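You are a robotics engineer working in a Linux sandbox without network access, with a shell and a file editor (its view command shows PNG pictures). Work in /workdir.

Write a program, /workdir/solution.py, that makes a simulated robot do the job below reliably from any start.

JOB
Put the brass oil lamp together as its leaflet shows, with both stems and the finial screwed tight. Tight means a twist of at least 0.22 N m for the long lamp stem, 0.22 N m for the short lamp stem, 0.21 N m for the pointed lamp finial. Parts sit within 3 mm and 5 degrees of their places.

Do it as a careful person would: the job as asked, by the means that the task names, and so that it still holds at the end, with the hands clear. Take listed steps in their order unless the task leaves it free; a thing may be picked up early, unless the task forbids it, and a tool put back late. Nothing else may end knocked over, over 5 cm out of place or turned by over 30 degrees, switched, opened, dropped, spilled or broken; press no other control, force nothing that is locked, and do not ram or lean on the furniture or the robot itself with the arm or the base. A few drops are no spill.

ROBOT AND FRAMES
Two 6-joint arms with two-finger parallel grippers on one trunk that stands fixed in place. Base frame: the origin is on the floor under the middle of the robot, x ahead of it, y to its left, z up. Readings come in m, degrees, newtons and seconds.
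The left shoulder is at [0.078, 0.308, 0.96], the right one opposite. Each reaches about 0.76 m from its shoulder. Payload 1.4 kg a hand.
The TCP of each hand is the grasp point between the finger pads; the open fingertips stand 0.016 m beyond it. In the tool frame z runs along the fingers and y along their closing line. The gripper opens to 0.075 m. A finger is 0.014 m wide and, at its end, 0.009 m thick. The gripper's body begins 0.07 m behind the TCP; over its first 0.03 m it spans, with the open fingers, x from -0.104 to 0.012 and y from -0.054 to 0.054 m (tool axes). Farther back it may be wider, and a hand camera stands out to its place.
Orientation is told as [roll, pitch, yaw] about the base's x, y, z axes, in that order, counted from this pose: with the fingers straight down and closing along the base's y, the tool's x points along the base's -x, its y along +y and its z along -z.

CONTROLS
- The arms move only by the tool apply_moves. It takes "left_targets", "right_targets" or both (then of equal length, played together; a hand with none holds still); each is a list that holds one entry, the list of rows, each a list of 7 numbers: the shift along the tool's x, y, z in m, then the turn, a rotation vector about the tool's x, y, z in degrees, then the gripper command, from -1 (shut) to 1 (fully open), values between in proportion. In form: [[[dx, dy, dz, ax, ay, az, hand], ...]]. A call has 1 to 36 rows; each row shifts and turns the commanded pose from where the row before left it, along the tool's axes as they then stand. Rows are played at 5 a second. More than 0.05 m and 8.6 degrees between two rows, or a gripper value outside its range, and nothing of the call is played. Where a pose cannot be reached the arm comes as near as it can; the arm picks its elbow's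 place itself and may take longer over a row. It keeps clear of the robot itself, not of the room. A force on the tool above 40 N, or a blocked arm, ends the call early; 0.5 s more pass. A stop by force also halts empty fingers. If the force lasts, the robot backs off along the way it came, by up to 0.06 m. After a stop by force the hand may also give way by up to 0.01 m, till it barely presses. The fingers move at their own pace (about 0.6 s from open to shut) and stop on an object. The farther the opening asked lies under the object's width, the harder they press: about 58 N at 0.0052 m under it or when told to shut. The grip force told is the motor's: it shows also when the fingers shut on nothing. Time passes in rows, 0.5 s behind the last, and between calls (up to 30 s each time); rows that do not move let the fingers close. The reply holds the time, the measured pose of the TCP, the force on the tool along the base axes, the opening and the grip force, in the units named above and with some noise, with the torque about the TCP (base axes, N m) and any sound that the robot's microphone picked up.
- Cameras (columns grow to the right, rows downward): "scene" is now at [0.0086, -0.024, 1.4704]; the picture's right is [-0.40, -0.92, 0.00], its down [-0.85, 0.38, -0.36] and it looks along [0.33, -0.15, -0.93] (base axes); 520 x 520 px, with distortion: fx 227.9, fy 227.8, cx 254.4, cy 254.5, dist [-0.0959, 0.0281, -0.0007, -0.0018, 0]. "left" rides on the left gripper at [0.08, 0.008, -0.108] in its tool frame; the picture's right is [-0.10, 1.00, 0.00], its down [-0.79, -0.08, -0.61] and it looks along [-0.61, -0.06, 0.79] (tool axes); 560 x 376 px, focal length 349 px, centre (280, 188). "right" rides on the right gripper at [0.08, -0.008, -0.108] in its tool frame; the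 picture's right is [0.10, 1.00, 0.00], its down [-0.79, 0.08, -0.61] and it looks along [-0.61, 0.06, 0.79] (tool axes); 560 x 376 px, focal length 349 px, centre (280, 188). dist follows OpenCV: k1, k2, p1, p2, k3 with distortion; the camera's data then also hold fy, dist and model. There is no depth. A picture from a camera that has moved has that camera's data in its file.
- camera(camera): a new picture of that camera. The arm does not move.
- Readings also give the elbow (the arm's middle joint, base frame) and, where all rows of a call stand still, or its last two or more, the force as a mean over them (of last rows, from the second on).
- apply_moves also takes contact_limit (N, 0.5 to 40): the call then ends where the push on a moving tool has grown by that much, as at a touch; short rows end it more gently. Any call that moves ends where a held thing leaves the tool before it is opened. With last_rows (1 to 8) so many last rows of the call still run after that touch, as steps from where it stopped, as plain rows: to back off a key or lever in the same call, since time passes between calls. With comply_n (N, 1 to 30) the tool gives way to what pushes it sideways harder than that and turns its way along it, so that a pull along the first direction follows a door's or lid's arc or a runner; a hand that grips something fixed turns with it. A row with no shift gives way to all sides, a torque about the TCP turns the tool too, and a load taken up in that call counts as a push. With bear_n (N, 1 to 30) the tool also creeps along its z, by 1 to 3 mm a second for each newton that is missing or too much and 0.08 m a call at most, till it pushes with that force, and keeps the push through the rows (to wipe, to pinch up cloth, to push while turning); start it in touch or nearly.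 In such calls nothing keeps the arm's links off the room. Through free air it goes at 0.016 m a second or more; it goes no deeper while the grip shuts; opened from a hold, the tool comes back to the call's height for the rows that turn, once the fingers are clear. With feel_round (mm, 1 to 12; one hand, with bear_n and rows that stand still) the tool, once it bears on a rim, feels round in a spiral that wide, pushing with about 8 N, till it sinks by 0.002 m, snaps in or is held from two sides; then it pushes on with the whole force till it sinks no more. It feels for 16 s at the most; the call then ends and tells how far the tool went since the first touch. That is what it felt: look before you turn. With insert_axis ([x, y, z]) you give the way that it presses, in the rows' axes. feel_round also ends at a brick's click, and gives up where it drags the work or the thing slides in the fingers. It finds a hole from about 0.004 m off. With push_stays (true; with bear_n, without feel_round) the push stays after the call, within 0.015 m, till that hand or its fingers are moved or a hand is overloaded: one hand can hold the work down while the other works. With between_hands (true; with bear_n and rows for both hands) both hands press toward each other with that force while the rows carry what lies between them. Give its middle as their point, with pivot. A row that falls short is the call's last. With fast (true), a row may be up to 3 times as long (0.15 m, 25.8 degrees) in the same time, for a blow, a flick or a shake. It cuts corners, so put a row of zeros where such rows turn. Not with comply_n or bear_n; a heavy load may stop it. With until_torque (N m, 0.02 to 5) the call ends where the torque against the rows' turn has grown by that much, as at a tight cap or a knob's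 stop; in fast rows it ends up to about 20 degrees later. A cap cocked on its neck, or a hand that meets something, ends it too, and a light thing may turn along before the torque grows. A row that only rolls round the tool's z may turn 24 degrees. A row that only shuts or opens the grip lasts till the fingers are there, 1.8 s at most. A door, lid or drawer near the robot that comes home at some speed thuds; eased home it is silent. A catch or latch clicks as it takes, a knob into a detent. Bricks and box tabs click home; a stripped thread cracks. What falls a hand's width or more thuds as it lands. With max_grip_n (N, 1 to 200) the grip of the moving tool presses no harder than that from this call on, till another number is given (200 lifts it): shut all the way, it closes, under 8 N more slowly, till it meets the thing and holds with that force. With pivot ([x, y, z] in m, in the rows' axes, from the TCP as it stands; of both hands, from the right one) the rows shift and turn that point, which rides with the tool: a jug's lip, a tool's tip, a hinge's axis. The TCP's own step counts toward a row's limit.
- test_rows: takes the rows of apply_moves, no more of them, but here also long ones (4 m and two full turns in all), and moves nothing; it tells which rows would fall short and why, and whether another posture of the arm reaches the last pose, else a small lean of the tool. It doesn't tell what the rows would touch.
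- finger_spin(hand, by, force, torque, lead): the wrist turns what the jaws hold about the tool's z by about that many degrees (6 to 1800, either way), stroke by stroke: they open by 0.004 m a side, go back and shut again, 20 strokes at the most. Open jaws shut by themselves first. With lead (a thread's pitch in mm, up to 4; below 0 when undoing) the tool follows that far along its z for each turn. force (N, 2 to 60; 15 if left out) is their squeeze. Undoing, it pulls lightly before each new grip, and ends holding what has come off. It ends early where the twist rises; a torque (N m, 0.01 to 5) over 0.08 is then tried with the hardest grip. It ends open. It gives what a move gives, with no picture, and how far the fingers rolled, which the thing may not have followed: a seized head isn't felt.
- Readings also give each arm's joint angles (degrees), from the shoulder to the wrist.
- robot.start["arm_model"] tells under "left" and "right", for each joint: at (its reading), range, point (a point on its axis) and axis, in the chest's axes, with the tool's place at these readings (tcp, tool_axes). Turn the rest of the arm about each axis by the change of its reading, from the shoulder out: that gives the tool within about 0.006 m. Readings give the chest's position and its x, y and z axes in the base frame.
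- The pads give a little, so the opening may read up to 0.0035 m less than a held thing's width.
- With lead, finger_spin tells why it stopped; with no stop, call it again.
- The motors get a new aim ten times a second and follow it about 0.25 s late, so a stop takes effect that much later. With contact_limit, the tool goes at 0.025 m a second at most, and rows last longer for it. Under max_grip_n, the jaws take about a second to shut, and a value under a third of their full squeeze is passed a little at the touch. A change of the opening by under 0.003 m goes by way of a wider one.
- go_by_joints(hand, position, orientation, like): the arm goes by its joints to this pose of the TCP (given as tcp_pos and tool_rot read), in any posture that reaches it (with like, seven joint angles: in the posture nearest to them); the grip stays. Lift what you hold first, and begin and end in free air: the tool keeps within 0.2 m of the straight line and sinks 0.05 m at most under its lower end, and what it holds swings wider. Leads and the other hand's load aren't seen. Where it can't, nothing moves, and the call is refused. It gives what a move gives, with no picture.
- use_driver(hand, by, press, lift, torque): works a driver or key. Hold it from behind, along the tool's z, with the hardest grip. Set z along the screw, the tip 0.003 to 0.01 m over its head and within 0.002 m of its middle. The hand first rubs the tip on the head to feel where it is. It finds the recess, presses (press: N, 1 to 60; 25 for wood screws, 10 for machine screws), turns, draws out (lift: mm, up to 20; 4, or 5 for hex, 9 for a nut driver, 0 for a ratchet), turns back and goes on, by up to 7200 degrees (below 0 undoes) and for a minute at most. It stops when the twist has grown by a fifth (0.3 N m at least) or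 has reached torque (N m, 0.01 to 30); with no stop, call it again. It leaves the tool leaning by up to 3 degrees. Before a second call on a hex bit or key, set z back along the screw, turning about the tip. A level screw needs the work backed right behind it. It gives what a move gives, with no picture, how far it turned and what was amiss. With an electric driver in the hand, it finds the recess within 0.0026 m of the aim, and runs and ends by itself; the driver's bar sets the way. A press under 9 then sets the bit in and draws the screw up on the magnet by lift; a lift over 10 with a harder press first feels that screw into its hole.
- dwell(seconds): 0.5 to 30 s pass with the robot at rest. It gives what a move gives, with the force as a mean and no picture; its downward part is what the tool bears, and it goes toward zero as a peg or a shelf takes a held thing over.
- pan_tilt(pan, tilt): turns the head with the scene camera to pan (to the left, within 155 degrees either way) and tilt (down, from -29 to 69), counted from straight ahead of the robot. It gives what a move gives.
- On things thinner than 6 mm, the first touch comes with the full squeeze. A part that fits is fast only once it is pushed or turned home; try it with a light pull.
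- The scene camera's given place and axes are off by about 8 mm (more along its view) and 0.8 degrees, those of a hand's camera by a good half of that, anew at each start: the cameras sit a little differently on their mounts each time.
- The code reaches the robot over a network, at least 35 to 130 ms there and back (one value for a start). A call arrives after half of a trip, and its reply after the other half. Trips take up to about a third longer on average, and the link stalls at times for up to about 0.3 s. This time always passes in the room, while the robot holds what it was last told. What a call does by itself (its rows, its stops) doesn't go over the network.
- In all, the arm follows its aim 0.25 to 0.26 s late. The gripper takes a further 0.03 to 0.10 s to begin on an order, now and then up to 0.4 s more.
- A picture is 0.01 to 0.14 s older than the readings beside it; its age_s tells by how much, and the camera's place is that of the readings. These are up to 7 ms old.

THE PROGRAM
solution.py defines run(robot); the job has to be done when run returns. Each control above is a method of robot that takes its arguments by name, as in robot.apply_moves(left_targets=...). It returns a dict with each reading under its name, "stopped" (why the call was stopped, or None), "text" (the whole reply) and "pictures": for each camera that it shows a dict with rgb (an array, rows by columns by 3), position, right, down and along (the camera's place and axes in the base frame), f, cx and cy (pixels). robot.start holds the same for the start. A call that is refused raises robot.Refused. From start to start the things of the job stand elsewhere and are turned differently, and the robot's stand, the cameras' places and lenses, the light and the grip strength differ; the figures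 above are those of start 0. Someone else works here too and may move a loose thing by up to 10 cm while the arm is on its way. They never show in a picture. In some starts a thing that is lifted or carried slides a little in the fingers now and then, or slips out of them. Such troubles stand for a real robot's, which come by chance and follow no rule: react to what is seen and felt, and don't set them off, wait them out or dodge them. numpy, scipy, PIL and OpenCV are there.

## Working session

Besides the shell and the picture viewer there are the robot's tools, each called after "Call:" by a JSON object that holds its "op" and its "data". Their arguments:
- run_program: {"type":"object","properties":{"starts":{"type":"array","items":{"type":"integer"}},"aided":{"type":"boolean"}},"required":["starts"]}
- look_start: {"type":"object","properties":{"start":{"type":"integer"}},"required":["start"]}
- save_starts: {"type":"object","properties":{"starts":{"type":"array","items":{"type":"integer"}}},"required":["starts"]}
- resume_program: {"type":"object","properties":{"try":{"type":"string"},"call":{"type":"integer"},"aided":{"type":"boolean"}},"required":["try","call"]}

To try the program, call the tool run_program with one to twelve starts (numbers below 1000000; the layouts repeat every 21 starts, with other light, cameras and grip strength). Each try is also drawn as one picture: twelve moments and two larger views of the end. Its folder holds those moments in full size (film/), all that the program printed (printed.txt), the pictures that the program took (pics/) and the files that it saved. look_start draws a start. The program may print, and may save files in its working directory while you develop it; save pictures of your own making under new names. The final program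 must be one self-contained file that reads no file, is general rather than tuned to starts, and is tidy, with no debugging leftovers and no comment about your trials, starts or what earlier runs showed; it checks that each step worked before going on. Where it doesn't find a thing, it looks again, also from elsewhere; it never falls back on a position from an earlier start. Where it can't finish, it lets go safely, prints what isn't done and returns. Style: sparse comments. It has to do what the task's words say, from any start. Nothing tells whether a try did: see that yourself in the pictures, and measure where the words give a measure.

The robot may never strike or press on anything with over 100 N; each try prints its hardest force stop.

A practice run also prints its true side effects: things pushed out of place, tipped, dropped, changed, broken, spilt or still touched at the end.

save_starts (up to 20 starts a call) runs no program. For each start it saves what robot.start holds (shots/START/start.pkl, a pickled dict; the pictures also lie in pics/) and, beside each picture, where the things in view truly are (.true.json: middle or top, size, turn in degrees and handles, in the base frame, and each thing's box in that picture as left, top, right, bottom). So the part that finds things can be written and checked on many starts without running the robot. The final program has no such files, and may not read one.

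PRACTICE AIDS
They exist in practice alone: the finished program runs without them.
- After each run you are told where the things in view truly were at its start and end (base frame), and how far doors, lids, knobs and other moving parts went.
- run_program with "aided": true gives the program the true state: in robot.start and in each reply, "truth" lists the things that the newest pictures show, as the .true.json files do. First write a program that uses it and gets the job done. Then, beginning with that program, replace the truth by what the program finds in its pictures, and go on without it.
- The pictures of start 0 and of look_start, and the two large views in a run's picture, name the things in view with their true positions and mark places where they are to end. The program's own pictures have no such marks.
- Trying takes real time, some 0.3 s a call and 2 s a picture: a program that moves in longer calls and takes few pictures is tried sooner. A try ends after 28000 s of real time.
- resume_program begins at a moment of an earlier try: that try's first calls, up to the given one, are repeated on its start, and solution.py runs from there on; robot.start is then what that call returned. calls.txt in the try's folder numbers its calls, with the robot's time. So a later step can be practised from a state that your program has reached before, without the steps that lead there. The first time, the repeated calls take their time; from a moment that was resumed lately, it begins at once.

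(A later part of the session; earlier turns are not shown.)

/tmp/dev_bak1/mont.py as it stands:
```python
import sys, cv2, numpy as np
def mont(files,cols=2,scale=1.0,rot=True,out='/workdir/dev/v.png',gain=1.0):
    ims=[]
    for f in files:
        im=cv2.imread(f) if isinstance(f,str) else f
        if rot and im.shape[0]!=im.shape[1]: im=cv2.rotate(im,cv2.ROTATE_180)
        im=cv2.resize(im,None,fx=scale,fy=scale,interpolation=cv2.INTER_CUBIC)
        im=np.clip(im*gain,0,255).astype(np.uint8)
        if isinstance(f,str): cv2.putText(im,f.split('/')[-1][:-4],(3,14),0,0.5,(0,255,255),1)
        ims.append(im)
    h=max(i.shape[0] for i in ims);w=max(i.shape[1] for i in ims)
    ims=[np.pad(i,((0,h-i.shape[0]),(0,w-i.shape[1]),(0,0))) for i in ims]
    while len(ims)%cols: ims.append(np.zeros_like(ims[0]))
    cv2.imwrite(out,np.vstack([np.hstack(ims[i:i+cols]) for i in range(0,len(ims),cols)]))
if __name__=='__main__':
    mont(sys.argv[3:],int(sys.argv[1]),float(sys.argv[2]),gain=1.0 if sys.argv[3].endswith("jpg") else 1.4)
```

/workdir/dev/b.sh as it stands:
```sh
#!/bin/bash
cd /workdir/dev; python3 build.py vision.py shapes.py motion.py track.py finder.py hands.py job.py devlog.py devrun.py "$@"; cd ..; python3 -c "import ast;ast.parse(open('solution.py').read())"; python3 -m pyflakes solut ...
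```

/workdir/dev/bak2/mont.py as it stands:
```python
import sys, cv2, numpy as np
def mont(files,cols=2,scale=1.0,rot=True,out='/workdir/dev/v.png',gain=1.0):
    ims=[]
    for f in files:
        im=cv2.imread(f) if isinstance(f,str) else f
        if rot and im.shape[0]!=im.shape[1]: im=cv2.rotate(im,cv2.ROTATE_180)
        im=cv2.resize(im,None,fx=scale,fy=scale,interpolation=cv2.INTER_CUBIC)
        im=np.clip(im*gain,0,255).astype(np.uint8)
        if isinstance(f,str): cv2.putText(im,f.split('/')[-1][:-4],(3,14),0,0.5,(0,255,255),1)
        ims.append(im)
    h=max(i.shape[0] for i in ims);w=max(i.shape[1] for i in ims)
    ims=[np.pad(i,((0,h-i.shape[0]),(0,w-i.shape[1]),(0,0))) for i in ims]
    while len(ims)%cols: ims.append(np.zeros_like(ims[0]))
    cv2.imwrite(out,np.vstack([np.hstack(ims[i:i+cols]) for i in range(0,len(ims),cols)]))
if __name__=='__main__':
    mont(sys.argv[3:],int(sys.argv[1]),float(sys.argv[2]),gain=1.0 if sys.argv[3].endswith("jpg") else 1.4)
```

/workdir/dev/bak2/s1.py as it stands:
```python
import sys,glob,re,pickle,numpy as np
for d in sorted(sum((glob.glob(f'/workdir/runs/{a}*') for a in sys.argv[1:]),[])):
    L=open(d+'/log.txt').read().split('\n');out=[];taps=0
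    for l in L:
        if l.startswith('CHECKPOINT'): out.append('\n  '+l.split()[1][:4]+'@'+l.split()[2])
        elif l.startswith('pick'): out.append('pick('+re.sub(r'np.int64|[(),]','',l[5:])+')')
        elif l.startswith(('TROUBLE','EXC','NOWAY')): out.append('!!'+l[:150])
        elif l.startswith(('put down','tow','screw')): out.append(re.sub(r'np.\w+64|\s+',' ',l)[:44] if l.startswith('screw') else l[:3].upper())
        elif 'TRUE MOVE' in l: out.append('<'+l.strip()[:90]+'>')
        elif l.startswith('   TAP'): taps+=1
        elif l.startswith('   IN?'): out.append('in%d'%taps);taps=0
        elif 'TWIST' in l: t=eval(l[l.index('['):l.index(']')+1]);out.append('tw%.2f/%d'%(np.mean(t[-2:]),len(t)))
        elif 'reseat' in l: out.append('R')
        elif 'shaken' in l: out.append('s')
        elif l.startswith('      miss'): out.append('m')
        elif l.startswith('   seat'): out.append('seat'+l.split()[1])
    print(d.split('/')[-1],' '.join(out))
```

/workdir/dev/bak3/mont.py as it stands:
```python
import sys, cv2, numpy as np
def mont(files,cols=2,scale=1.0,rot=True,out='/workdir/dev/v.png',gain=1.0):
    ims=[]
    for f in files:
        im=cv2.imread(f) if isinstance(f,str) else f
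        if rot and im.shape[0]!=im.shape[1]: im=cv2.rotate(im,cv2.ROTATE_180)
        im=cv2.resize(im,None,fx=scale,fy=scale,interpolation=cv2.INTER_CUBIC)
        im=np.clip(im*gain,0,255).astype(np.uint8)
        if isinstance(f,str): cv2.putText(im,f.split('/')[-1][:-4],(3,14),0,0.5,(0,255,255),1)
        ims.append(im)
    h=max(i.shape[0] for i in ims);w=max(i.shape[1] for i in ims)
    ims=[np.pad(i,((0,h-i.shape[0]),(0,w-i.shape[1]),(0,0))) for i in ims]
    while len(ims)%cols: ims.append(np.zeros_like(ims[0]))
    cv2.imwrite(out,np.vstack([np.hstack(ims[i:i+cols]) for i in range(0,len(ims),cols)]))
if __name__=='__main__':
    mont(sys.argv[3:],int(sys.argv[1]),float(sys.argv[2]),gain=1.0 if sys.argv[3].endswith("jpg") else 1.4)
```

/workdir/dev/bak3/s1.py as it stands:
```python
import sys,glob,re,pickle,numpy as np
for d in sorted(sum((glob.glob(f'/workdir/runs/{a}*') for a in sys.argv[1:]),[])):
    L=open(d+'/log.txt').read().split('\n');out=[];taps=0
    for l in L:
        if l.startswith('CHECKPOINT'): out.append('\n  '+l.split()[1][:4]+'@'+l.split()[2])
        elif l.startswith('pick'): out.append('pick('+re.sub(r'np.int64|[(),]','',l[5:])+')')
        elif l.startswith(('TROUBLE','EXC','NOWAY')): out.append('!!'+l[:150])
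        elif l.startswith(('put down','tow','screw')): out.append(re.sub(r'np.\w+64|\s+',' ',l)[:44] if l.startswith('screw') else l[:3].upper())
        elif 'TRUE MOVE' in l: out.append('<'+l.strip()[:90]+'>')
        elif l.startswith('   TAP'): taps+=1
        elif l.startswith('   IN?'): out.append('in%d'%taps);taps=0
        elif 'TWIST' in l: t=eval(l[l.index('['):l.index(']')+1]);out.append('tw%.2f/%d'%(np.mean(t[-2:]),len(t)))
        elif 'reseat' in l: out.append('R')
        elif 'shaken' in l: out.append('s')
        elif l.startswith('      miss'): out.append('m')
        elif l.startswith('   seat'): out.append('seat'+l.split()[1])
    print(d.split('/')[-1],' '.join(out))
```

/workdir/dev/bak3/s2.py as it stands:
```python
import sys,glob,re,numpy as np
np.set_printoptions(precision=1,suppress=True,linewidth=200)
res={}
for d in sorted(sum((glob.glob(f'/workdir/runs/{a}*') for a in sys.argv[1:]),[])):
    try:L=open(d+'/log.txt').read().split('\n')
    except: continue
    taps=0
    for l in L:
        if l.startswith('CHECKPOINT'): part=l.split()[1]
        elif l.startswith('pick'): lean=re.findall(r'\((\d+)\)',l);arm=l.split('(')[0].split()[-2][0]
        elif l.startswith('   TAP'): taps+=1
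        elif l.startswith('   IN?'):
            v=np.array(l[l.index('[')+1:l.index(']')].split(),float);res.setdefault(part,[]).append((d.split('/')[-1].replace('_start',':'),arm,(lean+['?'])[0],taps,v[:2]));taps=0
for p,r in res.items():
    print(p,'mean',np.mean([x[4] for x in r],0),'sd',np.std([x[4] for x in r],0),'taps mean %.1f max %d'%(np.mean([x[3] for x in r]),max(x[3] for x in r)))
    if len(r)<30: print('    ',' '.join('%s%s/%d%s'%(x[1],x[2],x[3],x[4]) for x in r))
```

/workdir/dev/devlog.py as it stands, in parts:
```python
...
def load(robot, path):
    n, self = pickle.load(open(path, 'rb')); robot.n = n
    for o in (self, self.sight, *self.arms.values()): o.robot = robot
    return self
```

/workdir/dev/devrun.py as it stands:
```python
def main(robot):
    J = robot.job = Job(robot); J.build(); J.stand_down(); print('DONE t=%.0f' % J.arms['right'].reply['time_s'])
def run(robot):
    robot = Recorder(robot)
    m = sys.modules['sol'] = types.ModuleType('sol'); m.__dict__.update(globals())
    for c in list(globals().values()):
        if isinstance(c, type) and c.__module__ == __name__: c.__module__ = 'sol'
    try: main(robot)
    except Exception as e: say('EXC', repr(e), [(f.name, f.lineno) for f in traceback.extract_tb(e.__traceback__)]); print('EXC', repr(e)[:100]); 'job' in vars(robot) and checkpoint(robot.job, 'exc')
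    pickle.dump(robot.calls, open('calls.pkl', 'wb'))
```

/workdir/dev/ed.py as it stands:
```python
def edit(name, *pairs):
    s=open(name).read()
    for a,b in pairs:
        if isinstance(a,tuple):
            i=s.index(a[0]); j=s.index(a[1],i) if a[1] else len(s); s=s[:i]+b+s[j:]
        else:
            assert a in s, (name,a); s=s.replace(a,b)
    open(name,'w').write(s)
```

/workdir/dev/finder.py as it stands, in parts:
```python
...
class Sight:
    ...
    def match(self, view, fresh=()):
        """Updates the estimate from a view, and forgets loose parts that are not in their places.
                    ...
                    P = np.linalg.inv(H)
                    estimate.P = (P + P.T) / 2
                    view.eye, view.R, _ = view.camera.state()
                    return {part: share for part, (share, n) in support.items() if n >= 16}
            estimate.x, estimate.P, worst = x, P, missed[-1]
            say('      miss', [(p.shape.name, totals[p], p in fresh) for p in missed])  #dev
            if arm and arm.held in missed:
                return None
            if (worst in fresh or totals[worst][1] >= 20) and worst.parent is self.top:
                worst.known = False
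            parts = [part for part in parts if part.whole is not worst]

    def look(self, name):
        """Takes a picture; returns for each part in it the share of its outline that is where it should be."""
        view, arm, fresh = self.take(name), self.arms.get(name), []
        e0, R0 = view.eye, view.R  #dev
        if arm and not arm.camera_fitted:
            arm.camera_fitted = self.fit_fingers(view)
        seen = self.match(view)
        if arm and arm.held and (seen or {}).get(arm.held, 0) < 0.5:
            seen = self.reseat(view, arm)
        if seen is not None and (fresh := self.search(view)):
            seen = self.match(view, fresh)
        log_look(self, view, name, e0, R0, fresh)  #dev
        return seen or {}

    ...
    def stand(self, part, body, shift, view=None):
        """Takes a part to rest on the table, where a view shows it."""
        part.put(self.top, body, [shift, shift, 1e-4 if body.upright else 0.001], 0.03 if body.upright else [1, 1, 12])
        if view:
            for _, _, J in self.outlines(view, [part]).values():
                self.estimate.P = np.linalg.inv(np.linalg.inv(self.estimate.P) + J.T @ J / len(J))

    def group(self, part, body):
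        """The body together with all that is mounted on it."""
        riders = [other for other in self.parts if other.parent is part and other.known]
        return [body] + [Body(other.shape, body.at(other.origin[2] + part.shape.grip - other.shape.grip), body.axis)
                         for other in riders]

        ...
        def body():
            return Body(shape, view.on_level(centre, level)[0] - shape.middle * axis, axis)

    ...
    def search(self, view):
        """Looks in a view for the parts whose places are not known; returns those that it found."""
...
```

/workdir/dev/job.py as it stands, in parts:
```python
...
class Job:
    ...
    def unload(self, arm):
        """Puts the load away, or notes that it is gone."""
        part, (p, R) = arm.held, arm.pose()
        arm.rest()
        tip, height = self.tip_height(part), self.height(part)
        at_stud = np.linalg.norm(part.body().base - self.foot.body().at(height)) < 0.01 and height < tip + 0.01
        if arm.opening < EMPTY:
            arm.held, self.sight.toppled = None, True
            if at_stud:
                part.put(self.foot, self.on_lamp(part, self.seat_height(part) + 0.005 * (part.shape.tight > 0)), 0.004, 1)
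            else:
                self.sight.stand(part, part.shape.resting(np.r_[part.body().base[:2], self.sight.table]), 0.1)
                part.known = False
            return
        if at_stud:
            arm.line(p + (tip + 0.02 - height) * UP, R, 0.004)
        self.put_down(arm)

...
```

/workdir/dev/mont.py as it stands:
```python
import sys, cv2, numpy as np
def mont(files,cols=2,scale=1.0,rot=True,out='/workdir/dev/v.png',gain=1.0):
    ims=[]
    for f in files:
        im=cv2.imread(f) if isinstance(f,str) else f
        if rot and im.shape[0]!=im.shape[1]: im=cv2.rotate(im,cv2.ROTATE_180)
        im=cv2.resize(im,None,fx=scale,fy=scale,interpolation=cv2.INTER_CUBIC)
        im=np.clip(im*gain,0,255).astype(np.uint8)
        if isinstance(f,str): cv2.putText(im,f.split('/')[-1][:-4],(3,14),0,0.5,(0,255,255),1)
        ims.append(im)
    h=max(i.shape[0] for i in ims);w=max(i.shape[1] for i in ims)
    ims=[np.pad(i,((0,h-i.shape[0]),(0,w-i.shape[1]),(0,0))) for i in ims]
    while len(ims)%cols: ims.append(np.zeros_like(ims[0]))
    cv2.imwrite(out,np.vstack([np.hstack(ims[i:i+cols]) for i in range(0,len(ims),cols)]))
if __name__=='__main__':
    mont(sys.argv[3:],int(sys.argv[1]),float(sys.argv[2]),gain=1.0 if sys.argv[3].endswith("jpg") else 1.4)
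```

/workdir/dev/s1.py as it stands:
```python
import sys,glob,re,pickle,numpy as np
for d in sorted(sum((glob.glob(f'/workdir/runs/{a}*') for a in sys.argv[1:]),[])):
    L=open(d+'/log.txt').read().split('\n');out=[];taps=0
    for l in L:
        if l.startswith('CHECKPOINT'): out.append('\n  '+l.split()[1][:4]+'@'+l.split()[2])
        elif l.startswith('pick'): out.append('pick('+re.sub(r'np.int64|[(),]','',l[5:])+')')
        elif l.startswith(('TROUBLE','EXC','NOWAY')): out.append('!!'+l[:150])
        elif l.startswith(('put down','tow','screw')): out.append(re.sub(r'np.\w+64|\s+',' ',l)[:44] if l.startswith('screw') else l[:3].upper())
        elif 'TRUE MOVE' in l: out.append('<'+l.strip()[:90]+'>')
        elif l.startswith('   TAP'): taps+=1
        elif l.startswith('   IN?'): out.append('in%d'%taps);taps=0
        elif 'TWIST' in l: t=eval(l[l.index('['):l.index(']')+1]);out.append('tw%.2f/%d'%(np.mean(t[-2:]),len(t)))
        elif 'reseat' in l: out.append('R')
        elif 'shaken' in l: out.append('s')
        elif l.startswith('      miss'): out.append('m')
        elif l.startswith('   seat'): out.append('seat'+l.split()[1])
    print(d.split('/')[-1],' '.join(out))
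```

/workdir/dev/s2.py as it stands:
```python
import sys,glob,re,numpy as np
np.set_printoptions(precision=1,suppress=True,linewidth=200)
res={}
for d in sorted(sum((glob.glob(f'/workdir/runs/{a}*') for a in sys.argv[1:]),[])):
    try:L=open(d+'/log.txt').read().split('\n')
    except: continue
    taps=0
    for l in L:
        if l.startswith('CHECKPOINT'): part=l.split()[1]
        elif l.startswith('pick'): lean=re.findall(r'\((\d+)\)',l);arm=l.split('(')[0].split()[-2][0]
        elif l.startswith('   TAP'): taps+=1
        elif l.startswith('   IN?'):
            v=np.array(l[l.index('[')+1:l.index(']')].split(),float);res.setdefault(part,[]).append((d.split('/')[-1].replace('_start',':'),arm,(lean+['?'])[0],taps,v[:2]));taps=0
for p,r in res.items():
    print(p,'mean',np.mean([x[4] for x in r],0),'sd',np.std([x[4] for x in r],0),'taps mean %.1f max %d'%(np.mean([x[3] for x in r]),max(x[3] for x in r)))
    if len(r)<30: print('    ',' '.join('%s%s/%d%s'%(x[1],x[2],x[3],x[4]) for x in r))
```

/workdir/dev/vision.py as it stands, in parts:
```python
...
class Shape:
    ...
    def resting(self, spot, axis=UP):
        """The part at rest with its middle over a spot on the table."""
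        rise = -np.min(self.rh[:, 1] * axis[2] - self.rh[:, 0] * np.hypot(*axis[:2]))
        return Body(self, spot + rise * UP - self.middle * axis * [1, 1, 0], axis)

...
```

```bash
cd /workdir/dev; python3 s1.py 030 | cut -c1-330 | grep -E '^030|!!|TRUE|in[0-9][0-9]|PUT'; python3 s2.py 030 | grep mean; grep -h TWIST ../runs/030*/log.txt | cut -c1-170 | awk 'NR%3==0'; sed -n '/CHECKPOINT finial/,/screw/p' ../runs/030_start36/log.txt | cut -c1-200 | head -60
```

```text
030_start21 
030_start22 
  drip@19 pick(drip dish right 0 50) R R !!TROUBLE the drip dish has slipped PUT R R pick(drip dish right 0 40) in2 seat-0.3 
  bead@179 pick(bead right -5 35) <[184] TRUE MOVE ribbed lamp bead [0.605, -0.008, 0.745] [0.546, -0.064, 0.745] 0> m !!TROUBLE the bead has been moved pick(bead right 10 25) in1 seat-0.1 
030_start23 m 
030_start26 
  fini@331 pick(finial right 0 30) !!TROUBLE stopped in row 8 (right hand): the held thing left the tool; the commanded pose is now the measured one pick(finial right 0 50 180) PUT <[374] TRUE MOVE pointed lamp finial [0.511, 0.065, 0.765] [0.502, 0.067, 0.762] 0> pick(finial right 0 30) in1 screw right 40 67.88126273151278 -32.
030_start27 
030_start28 
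  fini@346 pick(finial right 0 50) in10 screw right 50 91.88547555688834 -13.1145244 tw0.40/10 seat0.2
030_start32 
  drip@19 TOW <[29] TRUE MOVE round drip dish [0.732, -0.054, 0.744] [0.669, -0.029, 0.744] 0> pick(drip dish right 0 45) in3 seat0.2 
030_start35 
  drip@19 TOW <[30] TRUE MOVE round drip dish [0.765, -0.137, 0.744] [0.681, -0.123, 0.744] 0> pick(drip dish right 15 40) in2 seat-0.4 
030_start36 
  drip@19 TOW <[28] TRUE MOVE round drip dish [0.779, -0.136, 0.744] [0.787, -0.136, 0.744] 0> <[29] TRUE MOVE round drip dish [0.787, -0.136, 0.744] [0.7, -0.126, 0.744] 0> pick(drip dish right -30 50) s in2 seat-0.4 
  shor@208 pick(short stem right -10 60) PUT pick(short stem right -10 45) in7 screw right 45 70.12739187951111 -39.8726081 tw0.40/5 seat-0.9 
  fini@397 pick(finial right 0 35) m <[408] TRUE MOVE pointed lamp finial [0.466, -0.052, 0.762] [0.459, -0.057, 0.762] 1> <[409] TRUE MOVE pointed lamp finial [0.459, -0.057, 0.762] [0.452, -0.06, 0.765] 12> m m R m R !!TROUBLE the finial has slipped !!TROUBLE stopped in row 1 (right hand): the held thing left the tool; the com
030_start39 
  bead@161 pick(bead right 0 35) !!TROUBLE stopped in row 4 (right hand): the held thing left the tool; the commanded pose is now the measured one pick(bead right 0 35) in2 seat0.1 
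drip mean [-0.4  0.1] sd [0.4 0.4] taps mean 2.0 max 5
long mean [0.1 0.1] sd [0.9 0.2] taps mean 3.2 max 8
bead mean [-0.6  0.1] sd [0.7 0.4] taps mean 1.8 max 4
short mean [0.3 0.1] sd [0.6 0.2] taps mean 2.5 max 7
oil mean [-0.9 -0.2] sd [0.8 0.5] taps mean 1.5 max 5
finial mean [0.8 0.1] sd [1.  0.3] taps mean 3.2 max 10
   TWIST 0.07 [0.0, 0.14, 0.14, 0.21, 0.21, 0.25, 0.28, 0.29, 0.27, 0.34, 0.32, 0.29, 0.28, 0.2, 0.09, 0.1, 0.0, 0.13, 0.29, 0.31, 0.42, 0.38] ([0.429, -0.098, 1.026], 11
   TWIST 0.06 [0.0, 0.06, 0.05, 0.05, 0.15, 0.16, 0.18, 0.24, 0.24, 0.32, 0.29, 0.36, 0.34, 0.34, 0.4, 0.44] ([0.491, -0.172, 1.026], -65.0, 0) ([0.491, -0.172, 0.773], 4
   TWIST 0.08 [0.0, 0.14, 0.12, 0.2, 0.2, 0.24, 0.32, 0.32, 0.34, 0.38, 0.42] ([0.422, -0.088, 1.026], 82.0, 0) ([0.422, -0.088, 0.773], -66.0, 0)
   TWIST 0.07 [0.0, 0.1, 0.16, 0.2, 0.27, 0.3, 0.32, 0.34, 0.36, 0.52] ([0.467, -0.174, 1.026], -173.0, 0) ([0.467, -0.174, 0.773], -125.0, 0)
   TWIST 0.08 [0.0, 0.25, 0.23, 0.25, 0.36, 0.34, 0.32, 0.38, 0.41] ([0.483, -0.103, 1.026], -97.0, 0) ([0.483, -0.103, 0.773], -126.0, 0)
   TWIST 0.04 [0.0, 0.14, 0.22, 0.31, 0.26, 0.26, 0.36, 0.32, 0.4, 0.4] ([0.467, 0.007, 1.026], 93.0, 0) ([0.467, 0.007, 0.773], -45.0, 0)
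   TWIST 0.06 [0.0, 0.16, 0.26, 0.24, 0.32, 0.36, 0.4, 0.46] ([0.459, -0.011, 1.026], -44.0, 0) ([0.459, -0.011, 0.773], -179.0, 0)
   TWIST 0.03 [0.0, 0.2, 0.32, 0.32, 0.32, 0.36, 0.32, 0.36, 0.46] ([0.528, -0.156, 1.026], 68.0, 0) ([0.528, -0.156, 0.773], -29.0, 0)
   TWIST 0.01 [0.0, 0.22, 0.24, 0.4, 0.38] ([0.548, -0.177, 1.026], 78.0, 0) ([0.548, -0.177, 0.773], 72.0, 0)
   TWIST 0.07 [0.0, 0.2, 0.22, 0.24, 0.28, 0.3, 0.38, 0.38, 0.32, 0.36, 0.3, 0.24, 0.26, 0.26, 0.14, 0.1, 0.01, 0.08, 0.26, 0.34, 0.34, 0.32, 0.42] ([0.415, 0.134, 1.026]
CHECKPOINT finial 397
[398] look scene [ 0.2  0.1 -0. ] [-0.  0. -0.] lamp 0.79/31 drip 0.87/65 bead 0.92/14 oil  0.77/21 fini 0.96/24 
pick finial right 0 (np.int64(35),)
[401] look right [ 0.5 -0.3  0. ] [-0.  -0.  -0.1] lamp 0.77/81 drip 0.90/124 long 0.89/28 fini 0.89/132 
[403] look right [ 0.6 -0.9  0.1] [-0.1 -0.  -0.2] lamp 0.65/128 drip 0.75/145 fini 0.86/171 
      miss [('lamp foot', array([ 83.6, 222. ]), False)]
[405] look right [ 0.1 -0.   0.1] [ 0. -0. -0.] fini 0.84/213 
[407] shut t=697 tcp [464.5 -45.9 750. ] aim- [ 0.1 -0.8 -0.8] [-0.2 -0.2 -0.1] F [-4.5 -2.7  2.5] M [0.08, -0.07, 0.04] op 31.3 g 55.2
      in hand [-1.7  0.   2.2] lean 35.0 side 0.2 op 31.3
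  [408] TRUE MOVE pointed lamp finial [0.466, -0.052, 0.762] [0.459, -0.057, 0.762] 1
  [409] TRUE MOVE pointed lamp finial [0.459, -0.057, 0.762] [0.452, -0.06, 0.765] 12
      miss [('finial', array([  0.9, 104. ]), False)]
      miss [('finial', array([ 56.8, 158. ]), False)]
      reseat [-23.  -14.  -24.3] 53.9995171938499 None
      miss [('finial', array([ 37.4, 151. ]), False)]
      reseat [0. 0. 0.] 0.0 None
[409] look right [-0. -0.  0.] [ 0. -0.  0.] fini 0.25/151 
      in hand [-1.7  0.   2.2] lean 35.0 side 0.2 op 7.1
TROUBLE the finial has slipped
  [410] apply_moves stopped: stopped in row 1 (right hand): the held thing left the tool; the commanded pose is now the measured one
TROUBLE stopped in row 1 (right hand): the held thing left the tool; the commanded pose is now the measured one
      miss [('lamp foot', array([17.7, 99. ]), True)]
[413] look scene [-0. -0.  0.] [ 0. -0.  0.] fini 0.93/13 ['FRESH lamp foot', 'FRESH finial']
[415] look scene [0.1 0.  0.1] [-0.  0.  0.] lamp 0.79/31 drip 0.91/61 bead 0.87/14 shor 0.68/6 oil  0.78/39 fini 0.96/24 ['FRESH lamp foot']
pick finial right 0 (np.int64(35),)
[418] look right [ 0.5 -0.5  0.1] [-0.  -0.  -0.1] lamp 0.79/85 drip 0.89/122 long 0.87/38 fini 0.89/133 
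[420] look right [ 0.5 -0.8  0.1] [-0.1 -0.  -0.1] lamp 0.66/128 drip 0.74/152 fini 0.86/171 
[422] look right [ 0.3 -0.9  0.1] [-0.1  0.  -0.2] lamp 0.54/111 drip 0.43/90 fini 0.84/210 
[427] shut t=733 tcp [456.4 -50.6 749. ] aim- [ 0.3 -0.3  0.3] [ 0.   0.1 -0.1] F [ 2.4  0.3 -0.1] M [0.02, -0.03, -0.01] op 31.1 g 54.5
      in hand [-2.7  0.   1.6] lean 35.1 side -0.1 op 31.1
[429] look right [ 0.3 -1.1 -0.4] [-0.1  0.1  0.1] lamp 0.61/125 drip 0.84/133 fini 0.87/151 
      in hand [-3.7 -0.1  1. ] lean 34.1 side -0.1 op 31.1
[431] look right [-0.2  0.1 -0.6] [-0.   0.2  0. ] oil  0.90/95 fini 0.89/153 
      in hand [-3.7 -0.1  1.1] lean 33.8 side -0.1 op 31.1
[432] look scene [ 0.1 -0.2  0.1] [0. 0. 0.] lamp 0.81/31 drip 0.87/62 bead 0.97/14 oil  0.84/18 
[436] look right [-0.1  0.1 -0.8] [-0.1  0.1  0. ] oil  0.96/98 fini 0.92/115 
      in hand [-4.2 -0.1  1.4] lean 33.4 side -0.2 op 31.1
   TAP [-1.1 -1.2  0.7] [ 0.  -0.  -3.1] [4.9 1.6 1.2]
[439] look right [ 0.1  0.2 -0.5] [ 0.1  0.1 -0. ] shor 0.82/7 oil  0.97/104 fini 0.93/105 
      in hand [-4.3 -0.1  1.6] lean 32.2 side -0.3 op 31.1
   IN? [ 0.7 -0.5 -5. ] [8.7 1.8 4.5] ([0.548, -0.177, 1.033], 99.0, 0)
[440] seated h 6.2 t=749 tcp [ 547.8 -168.9 1018.4] aim- [ 0.6  0.3 -4. ] [-0.1  0.4 -0.3] F [5.4 2.1 7.5] M [-0.06, 0.19, 0.02] op 31.1 g 55.1
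screw right 55 69.99992306383058 -40.000076936169414
```

```bash
cd /workdir/dev; cat > t15.py <<'E'
import pickle,sys,numpy as np
np.set_printoptions(precision=2,suppress=True,linewidth=200)
calls=pickle.load(open('/workdir/runs/030_start36/calls.pkl','rb'))
last=None
for n,c in enumerate(calls):
    t=c[3].get(0)
    if t and t['centre']!=last: print(n+1,c[0],t['centre'],t['yaw'],c[2]['right_tcp_pos'],c[2]['right_force']);last=t['centre']
for run in sys.argv[1:]:
    calls=pickle.load(open(f'/workdir/runs/{run}/calls.pkl','rb'))
    pq=None
    for n,c in list(enumerate(calls))[-42:-4]:
        r=c[2]; q=np.array(r['right_joint angles'])[[0,1,3,4,5,6]]
        print(n+1,c[0][:5],len(c[1].get('right_targets',[[]])[0]),'yaw %.1f'%r['right_tool_rot'][2],'true',[c[3][k]['yaw'] for k in (6,4,0)],'M',r['right_moment'],'F',r['right_force'],'g',r['right_grasp_force'],'dq',q-pq if pq is not None else '');pq=q
E
python3 t15.py 030_start21
```

```text
1 apply_moves [0.554, -0.174, 0.773] 70.0 [0.2353, -0.4876, 1.0044] [-0.5, -1.0, 0.1]
146 apply_moves [0.555, -0.174, 0.773] 70.0 [0.5541, -0.1753, 0.8717] [5.4, 3.1, 4.8]
301 apply_moves [0.554, -0.174, 0.773] 70.0 [0.5561, -0.176, 0.9556] [-7.4, -5.3, -0.4]
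414 apply_moves [0.548, -0.177, 0.773] 72.0 [0.1788, -0.4819, 0.9828] [1.0, -1.3, 0.1]
501 apply 3 yaw 86.6 true [-88.0, 1.0, -47.0] M [-0.03, 0.0, 0.03] F [2.7, -0.1, 0.6] g 0.2 dq 
502 apply 2 yaw 86.8 true [-88.0, 1.0, -47.0] M [0.03, 0.0, 0.05] F [0.3, -0.6, 0.4] g 26.7 dq [ 0.1 -0.2  0.2 -0.2 -0.1  0. ]
503 apply 19 yaw -25.2 true [170.0, 1.0, -47.0] M [-0.23, 0.13, 0.07] F [-3.4, -4.0, -0.1] g 23.7 dq [ 22.5  -2.5   2.5  -3.3  80.8 115.1]
504 apply 2 yaw -25.0 true [170.0, 1.0, -47.0] M [-0.01, 0.0, 0.0] F [0.0, -0.5, -0.1] g 0.1 dq [ 0.  -0.1  0.   0.  -0.1 -0.2]
505 apply 17 yaw 86.8 true [170.0, 1.0, -47.0] M [-0.05, -0.04, -0.04] F [-7.6, 0.0, -2.4] g 0.0 dq [ -22.9    2.5   -1.9    3.   -80.4 -115.2]Traceback (most recent call last):
  File "/workdir/dev/t15.py", line 12, in <module>
    r=c[2]; q=np.array(r['right_joint angles'])[[0,1,3,4,5,6]]
                       ~^^^^^^^^^^^^^^^^^^^^^^
KeyError: 'right_joint angles'
```

```bash
cd /workdir/dev; sed -i "s/        r=c\[2\]; q=/        r=c[2]\n        if 'right_joint angles' not in r: continue\n        q=/; s/\[-42:-4\]/[-36:-4]/" t15.py; python3 t15.py 030_start21 | tail -n +5;  python3 t12.py 030_start36 399 416 2>&1 | grep -v ^CP | cut -c1-200 | tail -3; python3 - <<'E'
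import pickle
calls=pickle.load(open('/workdir/runs/030_start36/calls.pkl','rb'))
for n in range(398,415):
    c=calls[n]; r=c[2]
    print(n+1,c[0],c[3][0]['centre'],c[3][6]['centre'],c[3][6]['tilt'],[r.get('right_'+k) for k in ('tcp_pos','tool_rot','force','opening')])
E
python3 mont.py 2 1 ../runs/030_start36/d403.jpg ../runs/030_start36/d405.jpg ../runs/030_start36/d409.jpg ../runs/030_start36/d422.jpg
```

```text
507 apply 3 yaw 87.7 true [170.0, 1.0, -47.0] M [-0.02, -0.05, 0.02] F [-4.2, -0.3, -1.9] g 0.0 dq 
508 apply 3 yaw 86.8 true [170.0, 1.0, -47.0] M [0.01, 0.01, 0.05] F [4.8, 0.6, 0.9] g 0.1 dq [ 0.1 -0.1  0.3 -0.2  0.   0.6]
509 apply 2 yaw 86.7 true [170.0, 1.0, -47.0] M [0.04, -0.02, 0.01] F [-1.0, -0.2, 0.3] g 28.4 dq [ 0.   0.  -0.2  0.3 -0.1  0. ]
510 apply 19 yaw 48.6 true [134.0, 1.0, -47.0] M [-0.13, -0.06, -0.17] F [-4.4, -0.2, -0.8] g 28.4 dq [  6.5 -14.9  20.8 -28.4  25.   42.6]
511 apply 2 yaw 48.5 true [134.0, 1.0, -47.0] M [0.01, 0.01, -0.06] F [-2.6, -1.5, -2.1] g 0.1 dq [-0.1  0.   0.   0.  -0.5  0. ]
512 apply 1 yaw 55.0 true [134.0, 1.0, -47.0] M [0.0, -0.04, -0.08] F [-6.8, -0.4, -3.5] g 0.1 dq [-1.6  1.9 -2.7  3.2 -5.6 -6.2]
514 apply 3 yaw 54.4 true [134.0, 1.0, -47.0] M [0.01, 0.03, 0.05] F [1.7, 0.1, -0.5] g 0.0 dq [ 0.9 -0.1  0.   0.2  2.1  0.9]
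515 apply 3 yaw 52.2 true [134.0, 1.0, -47.0] M [-0.05, 0.03, 0.1] F [4.0, 0.5, 1.0] g 0.0 dq [ 0.4 -0.2  0.3 -0.4  1.6  1.9]
516 apply 3 yaw 50.1 true [134.0, 1.0, -47.0] M [-0.01, 0.06, 0.04] F [3.3, 0.5, 0.1] g 0.1 dq [ 0.5 -0.3  0.3 -0.3  1.6  1.9]
517 apply 2 yaw 50.2 true [134.0, 1.0, -47.0] M [0.18, -0.11, 0.11] F [-3.9, -1.6, 0.4] g 58.4 dq [ 0.1 -0.2  0.2 -0.5  0.3  0.1]
518 apply 3 yaw 48.9 true [132.0, 1.0, -47.0] M [0.16, 0.12, 0.21] F [5.2, -1.1, 0.9] g 58.0 dq [ 0.4 -0.2  0.3 -0.4  1.3  1.3]
519 apply 3 yaw 47.3 true [131.0, 1.0, -47.0] M [0.02, 0.06, 0.21] F [4.7, 0.0, 2.0] g 57.8 dq [ 0.4 -0.5  0.8 -0.9  1.5  1.6]
520 apply 3 yaw 45.4 true [129.0, 1.0, -47.0] M [0.13, -0.1, 0.28] F [2.4, -1.2, -0.1] g 58.3 dq [ 0.6 -0.1  0.  -0.1  1.9  1.7]
521 apply 3 yaw 43.7 true [127.0, 0.0, -47.0] M [0.05, -0.02, 0.28] F [5.7, -0.3, 1.3] g 57.9 dq [ 0.4 -0.4  0.5 -0.6  1.4  1.6]
522 apply 3 yaw 41.6 true [125.0, 0.0, -47.0] M [0.1, -0.01, 0.32] F [4.9, 0.0, 1.5] g 58.0 dq [ 0.6 -0.3  0.4 -0.5  1.9  1.9]
523 apply 3 yaw 39.8 true [124.0, 0.0, -47.0] M [0.04, -0.01, 0.35] F [5.1, 1.2, 1.7] g 58.4 dq [ 0.5 -0.1  0.   0.   1.7  1.7]
524 apply 3 yaw 38.3 true [123.0, 0.0, -47.0] M [0.0, -0.06, 0.36] F [4.7, -0.3, 1.4] g 58.3 dq [ 0.5 -0.1  0.2 -0.2  1.7  1.3]
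525 apply 3 yaw 36.8 true [122.0, 0.0, -47.0] M [-0.27, -0.08, 0.34] F [4.8, 0.7, 1.1] g 58.2 dq [ 0.5 -0.1  0.   0.   1.8  1.4]
526 apply 3 yaw 34.9 true [121.0, -1.0, -47.0] M [-0.11, -0.03, 0.41] F [3.8, 1.6, 0.1] g 57.4 dq [ 0.7 -0.2  0.4 -0.4  1.9  1.9]
527 apply 3 yaw 32.9 true [121.0, -1.0, -47.0] M [-0.09, -0.22, 0.39] F [1.3, -2.5, 0.5] g 58.0 dq [ 0.4  0.  -0.1  0.   1.5  1.6]
528 apply 3 yaw 30.8 true [120.0, -1.0, -47.0] M [-0.14, -0.19, 0.36] F [1.6, -1.1, 1.1] g 58.4 dq [0.5 0.  0.  0.  1.7 1.9]
529 apply 3 yaw 28.5 true [120.0, -1.0, -47.0] M [-0.15, -0.24, 0.35] F [-3.0, -1.9, 0.7] g 58.0 dq [0.6 0.  0.  0.1 2.1 2. ]
530 apply 3 yaw 26.2 true [120.0, -1.0, -47.0] M [-0.19, -0.3, 0.27] F [-2.9, -1.8, -0.3] g 58.5 dq [ 0.6  0.  -0.1  0.2  1.9  2. ]
531 apply 3 yaw 23.7 true [120.0, -1.0, -47.0] M [-0.18, -0.22, 0.16] F [-2.0, -3.4, 0.4] g 58.1 dq [ 0.7  0.  -0.1  0.2  2.3  2.2]
532 apply 3 yaw 21.4 true [120.0, -1.0, -47.0] M [-0.09, -0.17, 0.17] F [-2.6, -3.3, 0.0] g 57.7 dq [ 0.6  0.1 -0.1  0.2  1.8  2.1]
533 apply 3 yaw 18.8 true [120.0, -1.0, -47.0] M [-0.07, -0.19, 0.07] F [-2.6, -2.0, -1.3] g 58.0 dq [ 0.5  0.5 -0.9  1.3  1.9  2.3]
534 apply 3 yaw 17.6 true [120.0, -1.0, -47.0] M [-0.1, -0.12, 0.2] F [-3.2, -2.9, 0.0] g 57.7 dq [0.3 0.1 0.  0.1 1.  1. ]
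535 apply 3 yaw 16.0 true [120.0, -1.0, -47.0] M [-0.13, -0.12, 0.36] F [-3.1, -1.7, -0.7] g 58.1 dq [ 0.5  0.4 -0.7  0.8  1.4  1.6]
536 apply 3 yaw 14.5 true [119.0, -2.0, -47.0] M [-0.12, 0.05, 0.38] F [-1.4, -3.5, 0.9] g 57.8 dq [ 0.6  0.2 -0.3  0.4  1.8  1.6]
537 apply 3 yaw 12.7 true [117.0, -2.0, -47.0] M [-0.15, 0.07, 0.49] F [2.8, -0.1, 1.1] g 57.8 dq [ 0.5  0.4 -0.6  0.7  1.5  1.7]
538 apply 3 yaw 10.7 true [116.0, -3.0, -47.0] M [-0.13, 0.1, 0.45] F [3.5, 0.1, 0.7] g 57.6 dq [ 0.4  0.6 -0.8  1.1  1.6  1.9]
    s=int(d.split('start')[1]); st=pickle.load(open(f'/workdir/shots/{s}/start.pkl','rb'))
                                               ~~~~^^^^^^^^^^^^^^^^^^^^^^^^^^^^^^^^^^^^^^
FileNotFoundError: [Errno 2] No such file or directory: '/workdir/shots/36/start.pkl'
399 apply_moves [0.554, -0.174, 0.773] [0.466, -0.053, 0.762] 0 [[0.4175, -0.0862, 0.8192], [2.6, -32.4, 30.1], [1.0, 0.8, 1.3], 0.0501]
400 apply_moves [0.554, -0.174, 0.773] [0.466, -0.053, 0.762] 0 [[0.4174, -0.0859, 0.8187], [2.7, -32.3, 29.9], [-1.7, -1.9, 1.7], 0.0512]
401 camera [0.554, -0.174, 0.773] [0.466, -0.053, 0.762] 0 [None, None, None, None]
402 apply_moves [0.554, -0.174, 0.773] [0.466, -0.053, 0.762] 0 [[0.4415, -0.0712, 0.7738], [2.4, -32.1, 30.1], [-4.6, -1.9, 2.6], 0.0512]
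403 camera [0.554, -0.174, 0.773] [0.466, -0.053, 0.762] 0 [None, None, None, None]
404 apply_moves [0.554, -0.174, 0.773] [0.466, -0.053, 0.762] 0 [[0.4619, -0.0591, 0.7462], [2.6, -32.7, 29.5], [-3.8, -2.9, 2.2], 0.0512]
405 camera [0.554, -0.174, 0.773] [0.466, -0.053, 0.762] 0 [None, None, None, None]
406 apply_moves [0.554, -0.174, 0.773] [0.466, -0.053, 0.762] 0 [[0.4638, -0.0599, 0.745], [2.4, -32.6, 29.3], [-2.8, -1.5, 2.8], 0.0512]
407 apply_moves [0.554, -0.174, 0.773] [0.466, -0.052, 0.762] 0 [[0.4636, -0.0597, 0.7449], [2.4, -32.4, 29.1], [-4.5, -2.7, 2.5], 0.0313]
408 apply_moves [0.554, -0.174, 0.773] [0.459, -0.057, 0.762] 1 [[0.4683, -0.0557, 0.7796], [2.4, -33.5, 29.0], [1.0, 1.0, -1.1], 0.0071]
409 camera [0.554, -0.174, 0.773] [0.452, -0.06, 0.765] 12 [None, None, None, None]
410 apply_moves [0.554, -0.174, 0.773] [0.458, -0.057, 0.762] 2 [[0.4712, -0.0543, 0.7815], [2.4, -34.3, 29.0], [1.2, -0.3, 0.6], 0.0]
411 apply_moves [0.554, -0.174, 0.773] [0.458, -0.057, 0.762] 2 [[0.4712, -0.0543, 0.7815], [2.4, -34.3, 29.0], [1.3, 0.7, -0.5], 0.0]
412 apply_moves [0.554, -0.174, 0.773] [0.458, -0.057, 0.762] 0 [[0.4713, 0.0046, 0.7811], [2.6, -34.2, 29.3], [-5.4, -4.0, 2.1], 0.0]
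413 camera [0.554, -0.174, 0.773] [0.458, -0.057, 0.762] 0 [None, None, None, None]
414 apply_moves [0.548, -0.177, 0.773] [0.458, -0.057, 0.762] 0 [[0.1788, -0.4819, 0.9828], [0.7, -7.7, -52.6], [1.0, -1.3, 0.1], 0.0]
415 camera [0.548, -0.177, 0.773] [0.458, -0.057, 0.762] 0 [None, None, None, None]
```

View /workdir/dev/v.png

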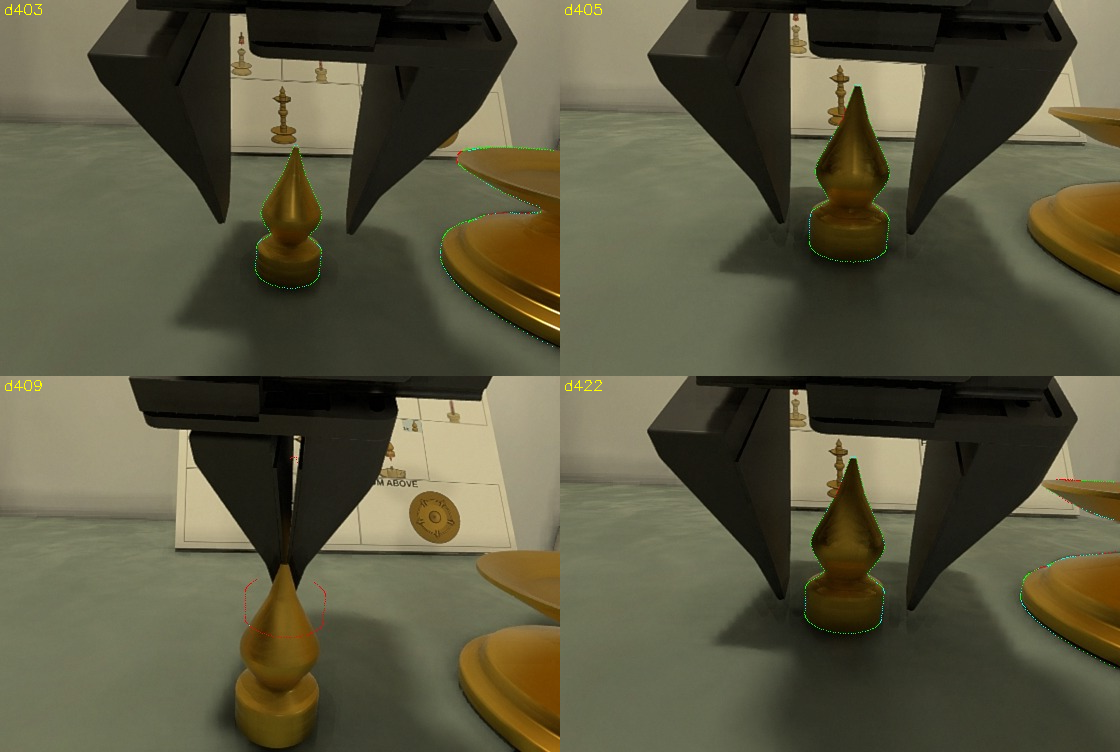

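```bash
cd /workdir/dev; cat > p8.py <<'E'
from ed import edit
edit('finder.py',
("""            if (worst in fresh or totals[worst][1] >= 20) and worst.parent is self.top:
""", """            if (worst in fresh or totals[worst][1] >= 20 and lack[worst] > 0.12) and worst.parent is self.top:
"""),
("""        if seen is not None and (fresh := self.search(view)):
            seen = self.match(view, fresh)
""", """        last_places = {part: part.body() for part in self.parts if part.parent}
        if seen is not None and (fresh := self.search(view)):
            seen = self.match(view, fresh)
        for part in fresh:
            if not part.known and part in last_places:
                self.suppose(part, last_places[part])
"""),
("""    def group(self, part, body):""", """    def suppose(self, part, body):
        \"\"\"Marks a part as lost; the arms still keep clear of where it may be.\"\"\"
        self.stand(part, body, 0.1)
        part.known = False

    def group(self, part, body):"""),
)
edit('job.py',
("""                self.sight.stand(part, part.shape.resting(np.r_[part.body().base[:2], self.sight.table]), 0.1)
                part.known = False
""", """                self.sight.suppose(part, part.shape.resting(np.r_[part.body().base[:2], self.sight.table]))
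"""))
E
python3 p8.py; ./b.sh; ls ../shots | sort -n | tr '\n' ' '; head -50 f1.py; cat g3.py
```

```text
0 1 2 3 4 5 6 7 8 9 10 11 12 13 14 15 16 17 18 19 20 from u1 import *
from hands import *
class Fake:
    def __init__(s,st): s.start=st
def world(s):
    st=pickle.load(open(f'/workdir/shots/{s}/start.pkl','rb'));E=Estimate();arms={h:Arm(Fake(st),h,E) for h in ('left','right')}
    S=Sight(None,E,arms);S.top.attach(None,0.73*UP,np.eye(3),1e-4,0.001);T=truth(s)
    for k,p in enumerate(S.parts):
        if k in T: S.stand(p,Body(p.shape,T[k]),0.001)
    S.off_leaflet=Plan(np.ones(Plan.SIZE,bool));S.off_leaflet.depth[:]=1;S.sides=np.eye(3)[:2];S.walls=np.array([2,2])
    return arms,S,Room(S),T
if __name__=='__main__':
  for s in range(21):
    arms,S,room,T=world(s);out=[]
    leans=np.arange(20,66,5);offs=np.arange(-90,91,5)
    for k,part in enumerate(S.parts):
        if k==0: continue
        if k not in T: out.append('   ?   ');continue
        sh=part.shape;h=sum(q.shape.seat for q in S.parts[:k]);res=''
        for arm in (arms['right'],arms['left']):
            lean,off=np.meshgrid(leans,offs,indexing='ij');op=min(0.075,sh.width+0.02)
            yaw=heading(T[k]-arm.chain.base)+off;R=attitude(yaw,lean);p=T[k]+sh.grip*UP-0.003*toward(yaw)
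            js=[arm.solve(p+d,R) for d in (0,-0.04*R[...,2],-0.09*R[...,2],0.03*UP)]
            sl=np.min([a[1] for a in js],0);gp=np.min([room.gaps(arm,a[0],op,part) for a in js],0)
            pick=(sl>2)&(gp>0.005)
            yaw=heading(T[0]-arm.chain.base)+off;R=attitude(yaw,lean);p=T[0]+(h+sh.grip)*UP-0.003*toward(yaw)
            js=[arm.solve(p+d,R) for d in (0,0.052*UP,-0.04*R[...,2])];m=np.min([a[1] for a in js],0)>3
            stroke=(js[0][1]>4).sum(1).max()*5
            ok=pick.any(1)&m.any(1)
            res+=arm.name[0].upper() if ok.any() else ('p' if pick.any() else ('b' if ((sl>2)).any() and k not in(1,5) else '-'))
            res+=('%3d'%stroke if sh.tight else ('m' if m.any() else '-'))
        out.append(res)
        part.put(S.parts[0],T[0]+h*UP,UP,1e-4,0.01)
    print('%2d'%s,'foot r %.2f'%np.linalg.norm((T[0]-arms['right'].chain.base)[:2]),'drip %.3f'%np.linalg.norm((T[1]-arms['right'].chain.base)[:2]),' | '.join(out))
from pm import *
import numpy as np, cv2
m,J=post(sys.argv[1]);S=J.sight
calls=pickle.load(open(f'/workdir/runs/{sys.argv[1]}/calls.pkl','rb'))
im=np.dstack([(S.off_leaflet.depth>0)*120,(S.on_table.depth>0)*120,(S.on_bare.depth>0)*120]).astype(np.uint8)
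im=cv2.resize(im,None,fx=3,fy=3,interpolation=cv2.INTER_NEAREST)
px=lambda q:tuple(int(v) for v in ((q[:2]-m.Plan.CORNER)/m.Plan.CELL*3)[::-1])
for p in J.parts:
    for q in p.body().skin(): cv2.circle(im,px(q),0,(0,200,255))
for n in map(int,sys.argv[3].split(',')):
    arm=J.arms[sys.argv[2]];arm.note(calls[n-1][2]);c,r=arm.balls(arm.joints,arm.opening)
    print(n,np.degrees(arm.joints),calls[n-1][2][arm.name+'_force'],'links',(c[-9:]*1000).round().tolist(),'leaflet gap',(S.fixed_gap(c)-r)[-9:]*1000)
    for q,rr in zip(c,r): cv2.circle(im,px(q),int(rr/m.Plan.CELL*3),(0,0,255) if n%2 else (0,255,0))
cv2.imwrite('/tmp/plan.png',im[::-1,::-1])
```

```bash
cd /workdir/dev; wc -l vision.py shapes.py motion.py track.py finder.py hands.py job.py main.py devlog.py devrun.py build.py b.sh; cat build.py b.sh main.py; ls /workdir
```

```text
  299 vision.py
   20 shapes.py
   81 motion.py
  191 track.py
  372 finder.py
  203 hands.py
  640 job.py
   10 main.py
   56 devlog.py
   10 devrun.py
    7 build.py
    2 b.sh
 1891 total
import sys,re
out=[]
for f in sys.argv[1:]:
    t=open('/workdir/dev/'+f).read()
    t=re.sub(r'^from (vision|motion|shapes|parts|hands|job|finder|track|devlog) import .*\n','',t,flags=re.M)
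    out.append(t.strip('\n'))
open('/workdir/solution.py','w').write('\n\n\n'.join(out)+'\n')
#!/bin/bash
cd /workdir/dev; python3 build.py vision.py shapes.py motion.py track.py finder.py hands.py job.py devlog.py devrun.py "$@"; cd ..; python3 -c "import ast;ast.parse(open('solution.py').read())"; python3 -m pyflakes solution.py 2>/dev/null | head
def run(robot):
    job = Job(robot)
    try:
        job.build()
    except (Trouble, robot.Refused) as trouble:
        print('Stopped:', trouble)
    if job.sight.on_table:
        job.stand_down()
    missing = [part.shape.name for part in job.parts[1:] if not part.mounted]
    print('Not mounted: ' + ', '.join(missing) if missing else 'The lamp is put together.')
dev
pics
runs
shots
solution.py
start0
```

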